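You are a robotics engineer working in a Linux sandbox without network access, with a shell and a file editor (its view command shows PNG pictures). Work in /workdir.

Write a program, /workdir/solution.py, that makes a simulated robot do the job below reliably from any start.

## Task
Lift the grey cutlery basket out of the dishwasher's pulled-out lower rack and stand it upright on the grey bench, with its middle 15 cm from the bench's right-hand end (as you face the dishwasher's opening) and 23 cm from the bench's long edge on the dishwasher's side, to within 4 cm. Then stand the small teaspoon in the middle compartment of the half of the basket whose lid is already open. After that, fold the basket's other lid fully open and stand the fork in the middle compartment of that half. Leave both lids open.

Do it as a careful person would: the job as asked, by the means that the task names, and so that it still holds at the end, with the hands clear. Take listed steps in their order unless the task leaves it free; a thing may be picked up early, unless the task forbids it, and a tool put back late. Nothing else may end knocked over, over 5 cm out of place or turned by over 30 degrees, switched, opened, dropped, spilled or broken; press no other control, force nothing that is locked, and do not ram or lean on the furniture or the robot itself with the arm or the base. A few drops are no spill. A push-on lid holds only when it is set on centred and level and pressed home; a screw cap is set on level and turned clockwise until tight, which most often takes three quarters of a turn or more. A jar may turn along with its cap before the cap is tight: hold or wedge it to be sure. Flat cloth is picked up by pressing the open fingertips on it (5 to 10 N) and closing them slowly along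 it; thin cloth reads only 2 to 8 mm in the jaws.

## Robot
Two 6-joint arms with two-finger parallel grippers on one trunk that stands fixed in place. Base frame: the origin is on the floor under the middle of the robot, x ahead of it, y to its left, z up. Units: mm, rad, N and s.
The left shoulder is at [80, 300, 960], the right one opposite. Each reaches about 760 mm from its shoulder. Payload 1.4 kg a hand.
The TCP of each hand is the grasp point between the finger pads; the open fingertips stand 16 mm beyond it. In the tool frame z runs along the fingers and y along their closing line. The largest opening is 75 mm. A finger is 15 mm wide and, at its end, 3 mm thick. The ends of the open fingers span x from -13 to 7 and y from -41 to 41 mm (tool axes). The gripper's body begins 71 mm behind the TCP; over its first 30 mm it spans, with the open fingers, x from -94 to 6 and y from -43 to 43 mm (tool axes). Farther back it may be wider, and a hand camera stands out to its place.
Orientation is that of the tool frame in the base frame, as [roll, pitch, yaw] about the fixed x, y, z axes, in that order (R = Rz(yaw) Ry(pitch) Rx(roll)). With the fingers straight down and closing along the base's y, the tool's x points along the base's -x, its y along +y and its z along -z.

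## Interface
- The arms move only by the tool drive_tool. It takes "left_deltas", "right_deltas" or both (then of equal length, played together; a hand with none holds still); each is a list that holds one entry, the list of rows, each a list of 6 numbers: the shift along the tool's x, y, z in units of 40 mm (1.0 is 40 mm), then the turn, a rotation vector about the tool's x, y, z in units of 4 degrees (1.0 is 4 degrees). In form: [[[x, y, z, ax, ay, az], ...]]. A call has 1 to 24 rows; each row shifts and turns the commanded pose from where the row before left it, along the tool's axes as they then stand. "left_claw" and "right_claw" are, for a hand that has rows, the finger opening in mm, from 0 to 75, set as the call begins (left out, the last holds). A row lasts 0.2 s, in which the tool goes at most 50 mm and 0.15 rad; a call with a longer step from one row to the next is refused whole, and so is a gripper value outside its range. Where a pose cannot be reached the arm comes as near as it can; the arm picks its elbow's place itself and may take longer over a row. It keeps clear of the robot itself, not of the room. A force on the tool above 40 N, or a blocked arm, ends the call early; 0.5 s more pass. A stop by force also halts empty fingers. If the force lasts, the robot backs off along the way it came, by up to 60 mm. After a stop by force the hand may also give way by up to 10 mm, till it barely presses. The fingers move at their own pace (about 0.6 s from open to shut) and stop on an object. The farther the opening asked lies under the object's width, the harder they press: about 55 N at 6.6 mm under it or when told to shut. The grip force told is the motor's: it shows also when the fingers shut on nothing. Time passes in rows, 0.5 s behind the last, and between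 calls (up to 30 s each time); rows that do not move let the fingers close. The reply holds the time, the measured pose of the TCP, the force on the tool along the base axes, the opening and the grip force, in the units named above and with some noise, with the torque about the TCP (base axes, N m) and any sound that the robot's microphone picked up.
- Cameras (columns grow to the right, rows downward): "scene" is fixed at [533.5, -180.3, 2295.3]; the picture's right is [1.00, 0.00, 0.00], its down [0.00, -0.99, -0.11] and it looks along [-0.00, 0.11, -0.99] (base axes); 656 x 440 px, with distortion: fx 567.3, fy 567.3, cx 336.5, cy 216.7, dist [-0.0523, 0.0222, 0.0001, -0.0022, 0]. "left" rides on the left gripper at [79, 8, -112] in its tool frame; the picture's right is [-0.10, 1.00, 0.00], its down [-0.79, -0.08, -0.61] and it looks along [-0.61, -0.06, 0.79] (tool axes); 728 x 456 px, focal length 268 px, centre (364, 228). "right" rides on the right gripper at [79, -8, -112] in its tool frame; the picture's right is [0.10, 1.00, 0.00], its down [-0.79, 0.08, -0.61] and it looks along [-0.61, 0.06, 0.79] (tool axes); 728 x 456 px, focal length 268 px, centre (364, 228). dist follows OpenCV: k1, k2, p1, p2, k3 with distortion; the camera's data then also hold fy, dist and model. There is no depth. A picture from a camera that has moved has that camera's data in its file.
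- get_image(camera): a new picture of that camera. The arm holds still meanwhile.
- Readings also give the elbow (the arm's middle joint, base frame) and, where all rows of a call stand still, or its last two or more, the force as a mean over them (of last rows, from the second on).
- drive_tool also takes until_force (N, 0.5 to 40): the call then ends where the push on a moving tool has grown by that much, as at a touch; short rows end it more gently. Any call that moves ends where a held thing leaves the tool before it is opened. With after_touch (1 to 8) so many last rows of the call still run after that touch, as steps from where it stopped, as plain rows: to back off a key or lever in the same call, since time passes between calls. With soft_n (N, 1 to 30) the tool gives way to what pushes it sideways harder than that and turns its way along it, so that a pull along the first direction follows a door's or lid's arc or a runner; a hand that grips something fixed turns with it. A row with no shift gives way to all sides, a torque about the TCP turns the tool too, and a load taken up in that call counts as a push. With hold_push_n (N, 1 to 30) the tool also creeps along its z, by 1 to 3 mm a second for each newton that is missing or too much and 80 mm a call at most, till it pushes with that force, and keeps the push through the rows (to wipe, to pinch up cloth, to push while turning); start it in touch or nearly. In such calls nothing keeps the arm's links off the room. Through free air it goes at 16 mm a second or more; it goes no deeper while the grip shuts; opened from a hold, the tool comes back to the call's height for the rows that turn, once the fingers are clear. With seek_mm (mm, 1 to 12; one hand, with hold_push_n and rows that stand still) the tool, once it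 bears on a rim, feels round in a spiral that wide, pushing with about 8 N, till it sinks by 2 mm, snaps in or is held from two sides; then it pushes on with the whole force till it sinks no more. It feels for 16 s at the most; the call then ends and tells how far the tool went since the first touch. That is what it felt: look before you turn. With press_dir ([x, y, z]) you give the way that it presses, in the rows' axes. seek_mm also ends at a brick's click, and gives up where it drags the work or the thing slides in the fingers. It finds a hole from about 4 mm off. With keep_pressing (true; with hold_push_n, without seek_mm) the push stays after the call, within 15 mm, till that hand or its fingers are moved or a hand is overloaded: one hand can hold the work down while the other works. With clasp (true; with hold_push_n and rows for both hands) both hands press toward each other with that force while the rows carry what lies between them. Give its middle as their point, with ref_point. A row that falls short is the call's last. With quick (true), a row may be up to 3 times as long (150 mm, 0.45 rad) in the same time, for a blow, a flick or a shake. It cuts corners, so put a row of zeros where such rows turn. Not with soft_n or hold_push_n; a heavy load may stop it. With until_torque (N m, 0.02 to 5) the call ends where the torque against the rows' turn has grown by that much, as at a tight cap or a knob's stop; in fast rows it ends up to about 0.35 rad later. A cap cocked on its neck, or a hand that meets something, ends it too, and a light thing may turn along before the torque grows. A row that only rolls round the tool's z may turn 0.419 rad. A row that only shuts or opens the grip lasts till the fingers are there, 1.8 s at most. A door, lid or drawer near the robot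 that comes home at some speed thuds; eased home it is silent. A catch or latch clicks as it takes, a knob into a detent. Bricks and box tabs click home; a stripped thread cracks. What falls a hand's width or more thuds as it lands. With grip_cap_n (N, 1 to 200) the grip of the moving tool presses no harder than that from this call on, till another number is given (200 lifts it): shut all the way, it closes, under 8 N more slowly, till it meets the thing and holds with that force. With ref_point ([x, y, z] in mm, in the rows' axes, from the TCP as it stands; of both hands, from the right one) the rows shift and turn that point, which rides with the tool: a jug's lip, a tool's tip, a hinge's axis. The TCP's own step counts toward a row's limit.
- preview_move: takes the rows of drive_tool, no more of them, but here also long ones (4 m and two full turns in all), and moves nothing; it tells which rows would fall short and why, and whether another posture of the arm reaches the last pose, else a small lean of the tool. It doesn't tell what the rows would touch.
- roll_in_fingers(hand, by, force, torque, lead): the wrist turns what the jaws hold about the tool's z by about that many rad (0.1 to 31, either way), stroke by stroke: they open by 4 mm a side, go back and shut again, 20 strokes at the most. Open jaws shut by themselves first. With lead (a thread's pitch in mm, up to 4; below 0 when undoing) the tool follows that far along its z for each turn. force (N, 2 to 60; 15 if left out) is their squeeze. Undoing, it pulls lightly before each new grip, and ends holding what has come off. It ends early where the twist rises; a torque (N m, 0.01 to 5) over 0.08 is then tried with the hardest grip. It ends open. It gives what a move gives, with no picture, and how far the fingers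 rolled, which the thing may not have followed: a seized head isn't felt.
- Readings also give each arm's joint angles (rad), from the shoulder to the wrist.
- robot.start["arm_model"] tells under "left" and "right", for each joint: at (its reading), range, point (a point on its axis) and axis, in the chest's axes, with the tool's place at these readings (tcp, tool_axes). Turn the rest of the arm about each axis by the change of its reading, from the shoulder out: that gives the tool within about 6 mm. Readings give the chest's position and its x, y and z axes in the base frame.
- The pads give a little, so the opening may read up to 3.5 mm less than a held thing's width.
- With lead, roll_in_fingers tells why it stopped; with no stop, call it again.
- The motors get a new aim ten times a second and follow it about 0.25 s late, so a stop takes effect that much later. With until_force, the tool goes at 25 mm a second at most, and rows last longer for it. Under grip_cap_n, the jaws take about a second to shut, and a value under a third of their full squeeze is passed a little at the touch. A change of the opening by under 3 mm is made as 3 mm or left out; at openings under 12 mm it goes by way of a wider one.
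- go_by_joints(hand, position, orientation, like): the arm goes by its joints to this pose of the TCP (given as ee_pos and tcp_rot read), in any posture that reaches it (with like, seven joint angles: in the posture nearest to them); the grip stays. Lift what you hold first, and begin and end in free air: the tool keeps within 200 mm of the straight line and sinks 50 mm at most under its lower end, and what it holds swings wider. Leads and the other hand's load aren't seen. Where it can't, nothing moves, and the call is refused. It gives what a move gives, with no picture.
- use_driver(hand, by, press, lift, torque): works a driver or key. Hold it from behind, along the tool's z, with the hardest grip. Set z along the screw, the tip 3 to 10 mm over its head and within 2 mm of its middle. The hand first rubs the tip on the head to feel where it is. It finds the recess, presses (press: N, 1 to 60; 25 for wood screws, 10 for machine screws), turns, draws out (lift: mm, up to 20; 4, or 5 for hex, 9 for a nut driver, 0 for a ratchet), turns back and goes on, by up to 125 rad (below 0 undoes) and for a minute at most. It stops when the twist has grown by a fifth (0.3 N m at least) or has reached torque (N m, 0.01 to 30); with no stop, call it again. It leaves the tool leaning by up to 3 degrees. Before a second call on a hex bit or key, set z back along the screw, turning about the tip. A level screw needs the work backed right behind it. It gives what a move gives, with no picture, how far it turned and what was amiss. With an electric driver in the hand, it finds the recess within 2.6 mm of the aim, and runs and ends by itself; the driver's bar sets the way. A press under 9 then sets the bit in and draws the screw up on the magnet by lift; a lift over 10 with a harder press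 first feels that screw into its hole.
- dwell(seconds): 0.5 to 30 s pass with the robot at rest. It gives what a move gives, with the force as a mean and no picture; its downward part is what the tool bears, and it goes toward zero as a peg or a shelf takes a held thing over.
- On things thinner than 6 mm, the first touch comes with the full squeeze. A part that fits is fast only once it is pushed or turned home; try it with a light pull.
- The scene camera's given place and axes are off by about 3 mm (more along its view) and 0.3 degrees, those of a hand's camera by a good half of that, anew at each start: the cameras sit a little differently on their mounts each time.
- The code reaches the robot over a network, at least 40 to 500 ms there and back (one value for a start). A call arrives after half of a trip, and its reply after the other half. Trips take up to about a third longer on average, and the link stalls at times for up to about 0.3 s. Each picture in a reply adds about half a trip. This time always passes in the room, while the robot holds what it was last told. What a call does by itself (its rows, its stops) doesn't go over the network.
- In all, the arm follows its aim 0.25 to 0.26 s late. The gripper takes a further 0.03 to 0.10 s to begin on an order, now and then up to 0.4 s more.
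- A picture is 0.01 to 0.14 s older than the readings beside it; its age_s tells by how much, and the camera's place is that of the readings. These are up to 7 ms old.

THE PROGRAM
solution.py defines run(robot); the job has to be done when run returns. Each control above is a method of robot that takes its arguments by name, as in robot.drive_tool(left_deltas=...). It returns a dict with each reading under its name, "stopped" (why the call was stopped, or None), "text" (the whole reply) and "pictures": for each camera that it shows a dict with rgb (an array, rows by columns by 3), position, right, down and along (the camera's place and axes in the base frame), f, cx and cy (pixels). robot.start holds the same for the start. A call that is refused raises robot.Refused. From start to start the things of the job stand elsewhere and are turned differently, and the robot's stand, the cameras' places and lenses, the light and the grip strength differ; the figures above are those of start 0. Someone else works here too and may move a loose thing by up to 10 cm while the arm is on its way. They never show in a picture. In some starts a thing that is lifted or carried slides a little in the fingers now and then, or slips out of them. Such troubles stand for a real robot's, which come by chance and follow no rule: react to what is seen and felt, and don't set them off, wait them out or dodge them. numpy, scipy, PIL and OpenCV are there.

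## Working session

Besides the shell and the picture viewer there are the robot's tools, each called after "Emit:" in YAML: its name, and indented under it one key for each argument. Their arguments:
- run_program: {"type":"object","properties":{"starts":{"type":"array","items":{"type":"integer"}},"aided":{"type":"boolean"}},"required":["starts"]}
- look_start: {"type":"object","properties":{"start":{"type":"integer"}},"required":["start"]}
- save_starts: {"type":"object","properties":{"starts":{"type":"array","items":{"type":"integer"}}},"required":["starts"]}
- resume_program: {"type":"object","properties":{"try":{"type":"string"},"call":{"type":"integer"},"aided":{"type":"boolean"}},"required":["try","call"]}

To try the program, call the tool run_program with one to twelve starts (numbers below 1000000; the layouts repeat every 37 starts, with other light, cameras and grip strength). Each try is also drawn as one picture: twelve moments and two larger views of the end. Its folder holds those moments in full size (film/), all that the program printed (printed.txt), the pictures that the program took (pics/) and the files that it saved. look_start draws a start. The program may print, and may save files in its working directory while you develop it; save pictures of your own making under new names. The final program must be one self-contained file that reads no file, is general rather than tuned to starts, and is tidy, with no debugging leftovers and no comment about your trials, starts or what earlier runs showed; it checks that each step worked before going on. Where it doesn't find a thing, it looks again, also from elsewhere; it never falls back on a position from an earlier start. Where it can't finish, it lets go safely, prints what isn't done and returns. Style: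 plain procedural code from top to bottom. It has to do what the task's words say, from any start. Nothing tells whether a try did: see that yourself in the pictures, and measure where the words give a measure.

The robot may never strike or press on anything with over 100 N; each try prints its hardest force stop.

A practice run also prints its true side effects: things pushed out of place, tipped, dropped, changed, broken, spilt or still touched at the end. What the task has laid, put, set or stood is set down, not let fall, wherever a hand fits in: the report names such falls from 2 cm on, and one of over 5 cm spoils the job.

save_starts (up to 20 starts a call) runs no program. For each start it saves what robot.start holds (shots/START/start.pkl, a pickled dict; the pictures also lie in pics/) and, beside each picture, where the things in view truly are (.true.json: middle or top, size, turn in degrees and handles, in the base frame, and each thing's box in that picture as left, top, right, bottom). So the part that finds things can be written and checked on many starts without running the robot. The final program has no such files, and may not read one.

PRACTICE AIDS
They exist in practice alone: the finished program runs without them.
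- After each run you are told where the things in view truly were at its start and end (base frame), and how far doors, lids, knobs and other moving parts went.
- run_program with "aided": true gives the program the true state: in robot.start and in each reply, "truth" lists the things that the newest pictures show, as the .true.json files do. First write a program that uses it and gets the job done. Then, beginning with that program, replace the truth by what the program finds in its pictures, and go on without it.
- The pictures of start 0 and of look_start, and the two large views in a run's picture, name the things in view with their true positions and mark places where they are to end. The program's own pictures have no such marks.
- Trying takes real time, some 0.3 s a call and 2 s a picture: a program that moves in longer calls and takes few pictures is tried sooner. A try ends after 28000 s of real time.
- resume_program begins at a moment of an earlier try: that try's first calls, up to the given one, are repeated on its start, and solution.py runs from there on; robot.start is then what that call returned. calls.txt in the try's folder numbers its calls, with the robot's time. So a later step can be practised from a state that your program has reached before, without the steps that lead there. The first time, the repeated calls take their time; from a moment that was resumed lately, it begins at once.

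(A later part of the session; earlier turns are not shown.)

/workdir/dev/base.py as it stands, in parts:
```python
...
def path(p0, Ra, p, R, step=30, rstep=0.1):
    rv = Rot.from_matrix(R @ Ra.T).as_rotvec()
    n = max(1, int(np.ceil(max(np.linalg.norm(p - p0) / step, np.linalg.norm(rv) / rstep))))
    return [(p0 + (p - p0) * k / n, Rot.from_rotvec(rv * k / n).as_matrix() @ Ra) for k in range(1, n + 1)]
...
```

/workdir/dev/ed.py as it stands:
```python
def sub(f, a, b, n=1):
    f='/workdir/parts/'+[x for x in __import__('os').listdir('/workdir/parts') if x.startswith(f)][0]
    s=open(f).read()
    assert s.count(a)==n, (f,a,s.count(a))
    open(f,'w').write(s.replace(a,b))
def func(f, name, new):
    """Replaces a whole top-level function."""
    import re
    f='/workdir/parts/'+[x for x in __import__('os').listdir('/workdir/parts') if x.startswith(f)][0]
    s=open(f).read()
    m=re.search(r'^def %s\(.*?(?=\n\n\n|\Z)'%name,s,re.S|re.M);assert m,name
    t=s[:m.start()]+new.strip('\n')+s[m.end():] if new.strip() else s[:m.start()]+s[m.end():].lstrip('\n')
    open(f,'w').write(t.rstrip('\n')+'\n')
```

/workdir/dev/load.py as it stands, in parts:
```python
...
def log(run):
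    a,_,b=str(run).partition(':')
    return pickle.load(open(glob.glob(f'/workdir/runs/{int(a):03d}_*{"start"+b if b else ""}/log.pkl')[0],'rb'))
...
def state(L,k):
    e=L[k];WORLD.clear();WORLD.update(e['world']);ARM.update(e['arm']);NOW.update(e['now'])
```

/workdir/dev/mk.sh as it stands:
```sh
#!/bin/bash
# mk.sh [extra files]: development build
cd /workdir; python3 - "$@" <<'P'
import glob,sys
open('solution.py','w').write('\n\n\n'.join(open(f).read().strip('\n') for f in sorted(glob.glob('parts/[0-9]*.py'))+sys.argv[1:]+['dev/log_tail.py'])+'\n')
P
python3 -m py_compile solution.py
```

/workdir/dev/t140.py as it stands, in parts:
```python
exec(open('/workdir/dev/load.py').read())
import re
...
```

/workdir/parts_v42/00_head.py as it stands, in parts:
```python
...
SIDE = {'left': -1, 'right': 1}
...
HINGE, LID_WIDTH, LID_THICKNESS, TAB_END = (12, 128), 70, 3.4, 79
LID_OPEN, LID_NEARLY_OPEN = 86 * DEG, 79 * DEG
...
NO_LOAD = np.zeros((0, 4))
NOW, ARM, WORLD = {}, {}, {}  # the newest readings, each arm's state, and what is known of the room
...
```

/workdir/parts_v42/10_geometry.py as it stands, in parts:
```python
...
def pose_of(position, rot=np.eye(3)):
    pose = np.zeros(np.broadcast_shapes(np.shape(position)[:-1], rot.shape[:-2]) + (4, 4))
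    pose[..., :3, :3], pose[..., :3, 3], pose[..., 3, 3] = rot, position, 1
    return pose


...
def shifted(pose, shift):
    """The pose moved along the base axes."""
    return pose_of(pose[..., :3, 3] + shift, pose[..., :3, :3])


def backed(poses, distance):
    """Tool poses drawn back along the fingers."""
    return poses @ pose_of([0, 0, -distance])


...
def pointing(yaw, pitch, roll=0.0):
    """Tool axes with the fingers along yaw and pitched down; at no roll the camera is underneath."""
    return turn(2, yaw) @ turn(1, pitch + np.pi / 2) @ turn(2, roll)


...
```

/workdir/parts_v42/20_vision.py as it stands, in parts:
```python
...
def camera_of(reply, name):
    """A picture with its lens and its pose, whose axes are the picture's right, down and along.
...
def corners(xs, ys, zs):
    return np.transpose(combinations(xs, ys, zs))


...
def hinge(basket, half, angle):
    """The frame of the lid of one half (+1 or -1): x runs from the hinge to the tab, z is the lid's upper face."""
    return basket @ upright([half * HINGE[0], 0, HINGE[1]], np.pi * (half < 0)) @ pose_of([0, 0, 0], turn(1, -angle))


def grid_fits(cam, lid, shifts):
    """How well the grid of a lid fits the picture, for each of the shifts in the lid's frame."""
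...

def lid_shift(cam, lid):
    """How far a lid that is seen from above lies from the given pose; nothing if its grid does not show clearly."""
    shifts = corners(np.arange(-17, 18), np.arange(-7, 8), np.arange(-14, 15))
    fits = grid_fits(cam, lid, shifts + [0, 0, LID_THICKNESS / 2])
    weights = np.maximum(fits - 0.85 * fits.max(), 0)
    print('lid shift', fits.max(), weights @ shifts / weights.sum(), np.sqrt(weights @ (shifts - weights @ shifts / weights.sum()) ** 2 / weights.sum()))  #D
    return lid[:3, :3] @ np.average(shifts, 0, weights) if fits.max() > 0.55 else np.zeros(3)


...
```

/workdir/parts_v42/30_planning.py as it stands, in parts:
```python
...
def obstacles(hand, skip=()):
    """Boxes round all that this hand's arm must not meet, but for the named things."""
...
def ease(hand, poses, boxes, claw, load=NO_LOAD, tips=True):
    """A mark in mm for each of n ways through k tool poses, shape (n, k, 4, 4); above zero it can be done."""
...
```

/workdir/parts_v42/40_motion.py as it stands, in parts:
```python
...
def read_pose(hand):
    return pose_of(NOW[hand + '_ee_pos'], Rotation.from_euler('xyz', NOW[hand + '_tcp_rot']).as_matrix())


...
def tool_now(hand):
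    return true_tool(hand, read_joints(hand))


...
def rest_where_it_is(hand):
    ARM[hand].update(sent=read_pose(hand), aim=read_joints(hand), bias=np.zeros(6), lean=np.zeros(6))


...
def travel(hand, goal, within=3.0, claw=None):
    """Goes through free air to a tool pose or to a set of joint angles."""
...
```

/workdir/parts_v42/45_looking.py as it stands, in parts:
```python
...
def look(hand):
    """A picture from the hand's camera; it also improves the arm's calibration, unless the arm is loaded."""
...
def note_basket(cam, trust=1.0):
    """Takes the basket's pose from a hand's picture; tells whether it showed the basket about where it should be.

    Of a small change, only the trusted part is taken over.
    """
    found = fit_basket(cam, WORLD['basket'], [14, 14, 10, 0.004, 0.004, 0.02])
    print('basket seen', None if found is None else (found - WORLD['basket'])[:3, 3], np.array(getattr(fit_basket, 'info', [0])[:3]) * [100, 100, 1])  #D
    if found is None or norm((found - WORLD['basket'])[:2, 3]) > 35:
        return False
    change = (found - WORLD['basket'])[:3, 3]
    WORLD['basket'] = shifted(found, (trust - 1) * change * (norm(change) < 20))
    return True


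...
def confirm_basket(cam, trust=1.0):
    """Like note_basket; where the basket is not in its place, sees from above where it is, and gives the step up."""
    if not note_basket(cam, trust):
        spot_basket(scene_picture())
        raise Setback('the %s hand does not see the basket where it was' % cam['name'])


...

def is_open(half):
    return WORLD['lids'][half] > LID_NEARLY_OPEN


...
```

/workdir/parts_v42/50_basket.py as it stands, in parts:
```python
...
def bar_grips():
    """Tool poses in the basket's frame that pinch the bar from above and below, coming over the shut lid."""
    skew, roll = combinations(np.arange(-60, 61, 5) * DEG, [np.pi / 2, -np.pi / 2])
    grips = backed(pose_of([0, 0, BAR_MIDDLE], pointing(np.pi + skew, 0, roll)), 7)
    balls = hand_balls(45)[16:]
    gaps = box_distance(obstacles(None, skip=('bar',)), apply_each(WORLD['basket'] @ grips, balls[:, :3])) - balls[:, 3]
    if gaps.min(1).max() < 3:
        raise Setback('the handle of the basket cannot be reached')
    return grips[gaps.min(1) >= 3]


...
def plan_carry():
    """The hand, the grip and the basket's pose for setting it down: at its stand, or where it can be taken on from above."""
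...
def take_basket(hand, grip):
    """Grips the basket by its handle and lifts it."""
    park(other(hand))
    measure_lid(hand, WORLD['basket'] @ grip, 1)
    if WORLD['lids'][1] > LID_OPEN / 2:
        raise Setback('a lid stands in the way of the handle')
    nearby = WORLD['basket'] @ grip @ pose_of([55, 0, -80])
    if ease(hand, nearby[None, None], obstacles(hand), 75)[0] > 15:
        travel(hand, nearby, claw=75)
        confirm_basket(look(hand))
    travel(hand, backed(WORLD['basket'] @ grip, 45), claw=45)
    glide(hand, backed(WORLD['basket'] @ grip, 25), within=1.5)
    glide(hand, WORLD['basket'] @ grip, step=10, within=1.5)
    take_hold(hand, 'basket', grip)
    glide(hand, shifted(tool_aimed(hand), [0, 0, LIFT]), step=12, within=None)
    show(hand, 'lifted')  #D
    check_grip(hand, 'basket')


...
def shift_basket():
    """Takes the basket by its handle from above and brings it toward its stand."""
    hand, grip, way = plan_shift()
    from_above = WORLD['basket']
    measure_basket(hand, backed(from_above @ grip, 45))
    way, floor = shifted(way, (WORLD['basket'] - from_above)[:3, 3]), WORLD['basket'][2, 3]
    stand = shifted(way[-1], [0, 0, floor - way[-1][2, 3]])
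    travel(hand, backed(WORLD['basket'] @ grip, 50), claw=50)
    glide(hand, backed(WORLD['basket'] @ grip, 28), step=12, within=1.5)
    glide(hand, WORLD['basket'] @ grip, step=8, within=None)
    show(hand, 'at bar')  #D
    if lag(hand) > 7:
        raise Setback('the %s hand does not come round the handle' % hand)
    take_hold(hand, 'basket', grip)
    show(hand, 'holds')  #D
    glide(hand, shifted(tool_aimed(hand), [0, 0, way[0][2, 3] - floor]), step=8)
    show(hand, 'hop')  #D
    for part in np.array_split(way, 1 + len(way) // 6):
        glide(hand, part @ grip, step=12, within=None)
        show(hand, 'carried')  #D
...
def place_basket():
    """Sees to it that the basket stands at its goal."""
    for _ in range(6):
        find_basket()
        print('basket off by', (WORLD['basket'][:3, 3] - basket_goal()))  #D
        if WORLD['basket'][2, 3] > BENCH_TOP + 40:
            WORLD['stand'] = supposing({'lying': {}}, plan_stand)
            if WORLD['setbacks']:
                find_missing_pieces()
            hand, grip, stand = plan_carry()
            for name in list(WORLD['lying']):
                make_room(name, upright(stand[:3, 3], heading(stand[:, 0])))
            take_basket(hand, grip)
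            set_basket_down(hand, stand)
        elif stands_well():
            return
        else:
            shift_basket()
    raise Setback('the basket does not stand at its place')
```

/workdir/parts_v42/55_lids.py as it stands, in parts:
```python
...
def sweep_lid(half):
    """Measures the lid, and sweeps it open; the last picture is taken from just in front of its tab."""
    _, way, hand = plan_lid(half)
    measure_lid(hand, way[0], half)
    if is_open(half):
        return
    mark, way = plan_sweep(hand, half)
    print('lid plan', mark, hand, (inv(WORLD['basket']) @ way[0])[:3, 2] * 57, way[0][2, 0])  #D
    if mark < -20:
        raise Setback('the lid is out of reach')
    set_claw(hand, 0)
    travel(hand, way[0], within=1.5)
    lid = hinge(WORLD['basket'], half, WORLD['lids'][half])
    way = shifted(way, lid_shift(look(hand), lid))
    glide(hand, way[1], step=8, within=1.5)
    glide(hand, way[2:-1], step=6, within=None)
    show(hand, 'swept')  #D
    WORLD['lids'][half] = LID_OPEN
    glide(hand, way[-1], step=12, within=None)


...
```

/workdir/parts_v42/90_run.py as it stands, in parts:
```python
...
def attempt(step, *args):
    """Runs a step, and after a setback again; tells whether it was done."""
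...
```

```bash
cd /workdir; export OMP_NUM_THREADS=1 OPENBLAS_NUM_THREADS=1; for f in runs/042*/printed.txt; do echo "== $f"; grep -B4 -A4 "lid shift" $f | grep -v options | cut -c1-110 | grep -v "^lid plan" | tr '\n' '|' | sed 's/basket off by/off/g; s/basket seen/seen/g' | cut -c1-900; echo; done; cat dev/t130.py
```

```text
== runs/042_start1011/printed.txt
off [-4.7 15.1  0. ]|seen [-5.   4.   1.4] [ 83.8 -74.6  24. ]|lid 1 -1.25 0.85367703 [232.1  -5.2 345. ]|lid shift 0.060492575 [12. -3.  3.] [0. 0. 0.]|318 swept r t 571.4 p [ 372.1 -118.8  910.1] err [ 2.1 -1.3 -3.7] [-0.5  0.7 -0. ] F [0.3, -1.1, -3.4] open 0.|off [-4.1 19.3  0. ]|seen [-2.2  6.5 -2.5] [ 80.9 -33.6  24. ]|lid 1 85.75 0.48333067 [220.5   7.3 338.3]|

== runs/042_start1023/printed.txt
off [-1.2  8.1  0.1]|seen [-1.3 -9.4  3. ] [ 92.1 -74.8  24. ]|lid 1 -1.25 0.84400165 [221.1  -4.7 344.8]|lid shift 0.6753305 [-2.5 -2.8 -8.6] [1.9 0.9 0.5]|112 swept r t 207.1 p [317.7 -79.9 911.8] err [1.9 0.5 2.5] [-0.3 -0.6  0.1] F [-1.3, -1.8, 0.6] open 0.0|off [-1.1  8.6  0.2]|seen [-0.8  1.5  4.2] [ 79.4 -48.4  24. ]|lid 1 84.25 0.5342718 [212.7  13.9 331.6]|

== runs/042_start1045/printed.txt
off [-0.7 11.6 -0. ]|seen [  1.2 -12.4   4. ] [ 83.  -79.6  24. ]|lid 1 -0.5 0.8437014 [219.2  -8.1 345.1]|lid shift 0.64082503 [-4.2 -2.9 -8.8] [2.1 1.1 0.6]|117 swept r t 220.2 p [317.3 -78.2 908.7] err [ 0.7  0.1 -1. ] [0.  0.3 0. ] F [0.0, -1.3, -1.2] open 0.0|off [-0.4 11.2 -0. ]|seen [-2.8  3.3  7.8] [ 66.5 -40.6  24. ]|lid 1 85.75 0.50825894 [208.4  19.3 321.3]|

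== runs/042_start1052/printed.txt
off [-2.6 16.4  0. ]|seen [ 1.5  4.8 -0.4] [ 87.  -89.2  24. ]|lid 1 -0.5 0.8547819 [233.7  -4.6 348.6]|lid shift 0.34067687 [4.3 1.3 3.5] [2.3 1.4 0.5]|197 swept r t 368.2 p [ 369.7 -121.3  913.5] err [-0.7 -1.   0.1] [-0.1 -0.2  0.2] F [-3.5, -2.0, 2.1] open 0.|off [-2.1 20.   0. ]|seen [ 6.9  5.6 -0.5] [ 80.2 -35.7  24. ]|lid 1 85.0 0.50867707 [216.9   7.  333.6]|

== runs/042_start1067/printed.txt
off [1.1 9.5 0.1]|seen [-2.3 -0.1 -2. ] [ 84.2 -56.8  24. ]|lid 1 -0.5 0.87096673 [224.1  -1.9 350. ]|lid shift 0.5741454 [-0.4  1.8  2.2] [2.6 1.1 0.5]|155 swept r t 275.6 p [327.3 -73.2 913.4] err [ 0.   0.6 -1.1] [0.  0.  0.4] F [0.0, -1.6, 0.2] open 0.0|off [ 3.2 16.2  0.1]|seen [-1.1  3.1 -0.6] [ 74.1 -34.8  24. ]|lid 1 86.5 0.58089757 [210.4  13.8 333.1]|

== runs/042_start1090/printed.txt

== runs/042_start1109/printed.txt
off [-0.1  5.2  0.1]|seen [ 4.7  1.7 -2.9] [ 86.9 -75.2  24. ]|lid 1 -0.5 0.85114807 [234.8  -9.7 349.8]|lid shift 0.5417979 [2.3 1.9 7. ] [2.3 0.5 0.2]|228 swept r t 458.6 p [323.7 -82.3 908.8] err [ 0.4 -2.5 -2.9] [-0.6 -0.1 -0.2] F [-1.0, -2.6, 1.3] open 0.0|off [ 1.  10.6  0.1]|seen [ 7.2 -1.7 -1.6] [ 84.2 -34.   24. ]|lid 1 85.75 0.48037753 [212.    4.2 335.9]|

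== runs/042_start1131/printed.txt
off [ 0.9 17.3  0.1]|seen [-5.6 -8.8  6.1] [ 77.  -71.9  24. ]|lid 1 0.25 0.8575962 [215.9  -2.1 340.7]|lid shift 0.5326675 [  3.4  -5.4 -14. ] [0.7 0.9 0. ]|111 swept r t 215.3 p [318.1 -73.  919.1] err [ 0.1  0.5 -1.2] [-0.1  0.2  0.1] F [-1.3, -1.3, 1.4] open 0.0|off [ 2.7 22.9  0.1]|seen [-8.5 10.   7.8] [  75.4 -106.6   22. ]|lid 1 1.0 0.8204209 [212.6  23.8 319.9]|off [ 2.8 22.9  0.1]|seen [ -6.4 -11.5   3.3] [ 74.2 -79.7  24. ]|lid 1 0.25 0.8566758 [251.   -2.9 351.7]|lid shift 0.6633982 [ -3.2  -2.4 -13.8] [2.  0.7 0.4]|134 swept r t 259.7 p [315.2 -67.2 902.3] err [-2.1 -0.3 -1. ] [-0.1  0.5  0.4] F [-1.6, -1.8, -0.4] open 0.0|off [ 2.5 22.6  0.1]|seen [-8.6  8.9 11.1] [ 57.6 -75.3  19. ]|lid 1 87.25 0.5721285 [222.    8.9 276.2]|

== runs/042_start1163/printed.txt
off [-3.4 16.4 -0.1]|seen [1.  0.4 2. ] [  80.  -105.7   24. ]|lid 1 1.0 0.76849437 [215.9  14.9 292.5]|lid shift 0.034209043 [-2. -2.  2.] [0. 0. 0.]|177 swept r t 393.9 p [ 372.4 -119.   911.3] err [ 0.6 -3.4 -3.3] [-0.9  0.3 -0.1] F [-2.5, -1.9, 1.4] open 0.|off [-2.9 17.8 -0. ]|seen [ 2.4 -2.  -4.2] [ 69.2 -27.8  24. ]|lid 1 84.25 0.48475388 [204.9   4.2 335.3]|

== runs/042_start1186/printed.txt
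off [-3.1  6.2  0. ]|seen [-3.8  2.3 -2. ] [ 86.7 -65.3  24. ]|lid 1 -0.5 0.86324894 [230.2  -0.7 350. ]|lid shift 0.5392744 [2.  1.9 9.7] [2.4 1.1 0.4]|195 swept r t 438.9 p [322.7 -77.8 911.4] err [-1.4 -1.3 -0.9] [0.1 0.4 0.1] F [-1.7, -2.2, 2.1] open 0.0|off [-1.7 11.3  0. ]|seen [ 0.3 -5.5 -1.3] [ 77.3 -29.7  24. ]|lid 1 85.0 0.56031173 [204.9  11.4 330.9]|

== runs/042_start134/printed.txt
off [ 9.7 27.1  0.1]|seen [1.6 1.7 4.7] [91.2 59.1 24. ]|lid 1 -0.5 0.7362958 [206.9 199.  287.1]|lid shift 0.096938774 [-14.3   0.6  -3.8] [2.7 6.  8.8]|233 swept l t 456.9 p [ 274.7 -268.1  911. ] err [ 0.2  0.1 -1. ] [0.1 0.1 0.2] F [6.6, -9.1, -3.6] open 0.0|off [ 8.7 26.8  0. ]|seen [-1.1 -0.2  4.8] [94.5 58.4 24. ]|lid 1 85.75 0.73391235 [143.2 181.4 356.5]|

== runs/042_start59/printed.txt
off [21.5 20.8  0.1]|seen [-11.5  -3.7   4.9] [95.9 12.6 24. ]|lid 1 -0.5 0.8166837 [125.1 139.8 374.1]|lid shift 0.08751576 [-8.5 -0.1 -5.1] [4.6 0.8 1.6]|298 swept l t 486.0 p [ 278.5 -276.6  913.4] err [1.  1.5 1.2] [ 0.1 -0.  -0. ] F [3.8, -5.3, -2.6] open 0.0|off [21.  20.7  0.1]|seen [-4.2  2.3  3.4] [88.5 71.6 24. ]|lid 1 90.25 0.503161 [230.7 189.1 296.3]|

from load import *
def grid_fit(cam, lid, shifts):
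    ribs = [(x, y, 0, 0, 1) for x in (10, 24, 45, 58) for y in np.arange(-97.5, 98, 15)]
    bars = [(x, y, 0, 1, 0) for x in (35, LID_WIDTH - 1.5) for y in np.arange(-90, 91, 15)]
    grid = np.array(ribs + bars)
    across, along = 4.5 * grid[:, [3, 4, 2]], 4 * grid[:, [4, 3, 2]]
    light = cam['light'].mean(2)
    middle, *round_it = (sample(light, project(cam, apply(lid, grid[:, :3] + shifts[:,None] + step))) for step in (0, across, -across, along, -along))
    change = np.tanh(np.abs(np.array(round_it) - middle) / 0.3)
    return np.nan_to_num(change[:2].min(0) - change[2:].mean(0)).mean(1)
for d in sorted(glob.glob('/workdir/runs/029_*/log.pkl')+glob.glob('/workdir/runs/04[01]_*/log.pkl')):
    st,L=pickle.load(open(d,'rb'));name=d.split('/')[-2]
    for k,e in enumerate(L):
        if e['call']=='get_image' and 'measure_lid' in e['where'] and 'open_lid' in e['where'] and k+1<len(L) and L[k+1]['where'][-2:]==['set_claw','drive'] or (e['call']=='get_image' and 'measure_lid' in e['where'] and k+1<len(L) and 'open_lid' in L[k+1]['where'] and 'set_claw' in L[k+1]['where']):
            c=logged_cam(L,k);B=c['world']['basket'];ang=c['world']['lids'][1]
            sh=np.mgrid[-15:15.1:1,-7:7.1:1,-15:15.1:1].reshape(3,-1).T
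            f=grid_fit(c,hinge(B,1,0 if ang<5*DEG else ang),sh);w=np.maximum(f-0.85*f.max(),0);best=w@sh/w.sum()
            tb=[truth(x['reply']) for x in L[:k] if x['call']=='get_image' and x['args']['camera']=='scene'][-1]
            ta=[truth(x['reply']) for x in L[k:] if x['call']=='get_image' and x['args']['camera']=='scene']
            if not ta: continue
            ta=ta[0]
            try:
                push=(np.array(ta['cutlery basket']['centre'])-tb['cutlery basket']['centre'])@B[:3,:3]
                print(name,k+1,'ang %.0f fit %.2f'%(ang/DEG,f.max()),best,'sd',np.sqrt(w@(sh-best)**2/w.sum()),'push',push,'lid z',ta['right basket lid']['centre'][2], 'camera up %.1f'%c['tool'][2,0], 'eye',apply(inv(B),c['pose'][:3,3]).round())
            except KeyError as x: print(name,k+1,best,'no truth',x)
```

```bash
cd /workdir; export OMP_NUM_THREADS=1 OPENBLAS_NUM_THREADS=1; python3 - <<'P'
import sys;sys.path.insert(0,'/workdir/dev')
from ed import *
func('20','lid_shift','''def lid_shift(cam, lid):
    """How far a lid that is seen from above lies from the given pose; nothing if its grid does not show clearly."""
    shifts = corners(np.arange(-17, 18), np.arange(-7, 8), np.arange(-18, 19))
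    fits = grid_fits(cam, lid, shifts + [0, 0, LID_THICKNESS / 2])
    weights = np.maximum(fits - 0.85 * fits.max(), 0)
    print('lid shift', fits.max(), weights @ shifts / weights.sum(), np.sqrt(weights @ (shifts - weights @ shifts / weights.sum()) ** 2 / weights.sum()))  #D
    return lid[:3, :3] @ np.average(shifts, 0, weights) if fits.max() > 0.3 else np.zeros(3)
''')
sub('45','''def is_open(half):''','''def sight_lid(hand, half):
    """Corrects the basket's place by a close look at one of its lids; gives the correction."""
    shift = lid_shift(look(hand), hinge(WORLD['basket'], half, WORLD['lids'][half]))
    WORLD['basket'] = shifted(WORLD['basket'], shift)
    return shift


def is_open(half):''')
sub('55','''    lid = hinge(WORLD['basket'], half, WORLD['lids'][half])
    way = shifted(way, lid_shift(look(hand), lid))
''','''    way = shifted(way, sight_lid(hand, half))
''')
sub('50','''    nearby = WORLD['basket'] @ grip @ pose_of([55, 0, -80])
    if ease(hand, nearby[None, None], obstacles(hand), 75)[0] > 15:
        travel(hand, nearby, claw=75)
        confirm_basket(look(hand))
    travel(hand, backed(WORLD['basket'] @ grip, 45), claw=45)
''','''    travel(hand, backed(WORLD['basket'] @ grip, 45), claw=45)
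    sight_lid(hand, 1)
''')
sub('50','''pointing(np.pi + skew, 0, roll)), 7)''','''pointing(np.pi + skew, 0, roll)), 4)''')
sub('50','''    way, floor = shifted(way, (WORLD['basket'] - from_above)[:3, 3]), WORLD['basket'][2, 3]
    stand = shifted(way[-1], [0, 0, floor - way[-1][2, 3]])
    travel(hand, backed(WORLD['basket'] @ grip, 50), claw=50)
''','''    travel(hand, backed(WORLD['basket'] @ grip, 50), claw=50)
    sight_lid(hand, 1)
    way, floor = shifted(way, (WORLD['basket'] - from_above)[:3, 3]), WORLD['basket'][2, 3]
    stand = shifted(way[-1], [0, 0, floor - way[-1][2, 3]])
''')
P
cat > dev/t141.py <<'P'
exec(open('/workdir/dev/load.py').read())
import re
for run in ['42:1090','42:1011','42:59','42:134','41:43','42:1163']:
    st,L=log(run)
    k=next(k for k,e in enumerate(L) if 'take_basket' in e['where'])
    state(L,k);print(run)
    g=bar_grips();print(len(g),np.round(np.unique(np.round(g[:,1,2]*57))))
    plan_carry()
P
python3 dev/t141.py
```

```text
42:1090
29 [-49. -47. -44. -40. -37. -33. -28. -24. -19. -15. -10.  -5.   0.   5.  10.  15.  19.  24.]
carry right [-56.8  -5.    0. ] 1.0 6.0 [323.2 -38.4 710. ] -104.9 22.62208507476405
42:1011
29 [-49. -47. -44. -40. -37. -33. -28. -24. -19. -15. -10.  -5.   0.   5.  10.  15.  19.  24.]
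carry right [-57.   0.   0.] 1.0 8.0 [380.4 -92.6 710. ] -99.60000000000002 21.329246861285203
42:59
29 [-49. -47. -44. -40. -37. -33. -28. -24. -19. -15. -10.  -5.   0.   5.  10.  15.  19.  24.]
carry right [-56.8  -5.    0. ] -1.0 8.0 [ 331.1 -259.3  710. ] 135.2 16.485768738779534
42:134
29 [-49. -47. -44. -40. -37. -33. -28. -24. -19. -15. -10.  -5.   0.   5.  10.  15.  19.  24.]
carry right [-57.   0.   0.] 1.0 8.0 [ 355.8 -174.7  710. ] -125.00000000000003 21.62241959042722
41:43
29 [-49. -47. -44. -40. -37. -33. -28. -24. -19. -15. -10.  -5.   0.   5.  10.  15.  19.  24.]
carry right [-57.   0.   0.] 1.0 6.0 [332.7 -91.3 710. ] -105.20000000000003 23.0059814453125
42:1163
29 [-49. -47. -44. -40. -37. -33. -28. -24. -19. -15. -10.  -5.   0.   5.  10.  15.  19.  24.]
carry right [-57.   0.   0.] 1.0 3.0 [379.8 -84.  710. ] -104.80000000000001 23.134765625
```

```bash
cd /workdir; cat > dev/x_basket.py <<'P'
_take_hold = take_hold
def take_hold(hand, name, grip):
    _take_hold(hand, name, grip)
    if name == 'basket':
        cam = look(hand)
        print('after grip', end=' ')
        lid_shift(cam, hinge(tool_now(hand) @ inv(grip), 1, 0))
_sight_held_basket = sight_held_basket
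def sight_held_basket(hand):
    cam = look(hand)
    print('in carry', end=' ')
    lid_shift(cam, hinge(tool_now(hand) @ inv(_G[0]), 1, 0))
    _sight_held_basket(hand)
_G = [None]
_take_basket = take_basket
def take_basket(hand, grip):
    _G[0] = grip
    _take_basket(hand, grip)
def run(robot):
    NOW.update(robot.start)
    WORLD.update(robot=robot, aside=0, lying={}, standing={}, lids={1: 0, -1: LID_OPEN})
    for hand in SIDE:
        mount = inv(read_pose(hand)) @ camera_of(robot.start, hand)['pose']
        ARM[hand] = {'offset': np.zeros(6), 'sightings': [], 'mount': mount, 'claw': 75, 'holds': None, 'load': NO_LOAD, 'trail': []}
        rest_where_it_is(hand)
    attempt(get_bearings) and attempt(place_basket)
P
dev/mk.sh dev/x_basket.py
```

```text
(no output)
```

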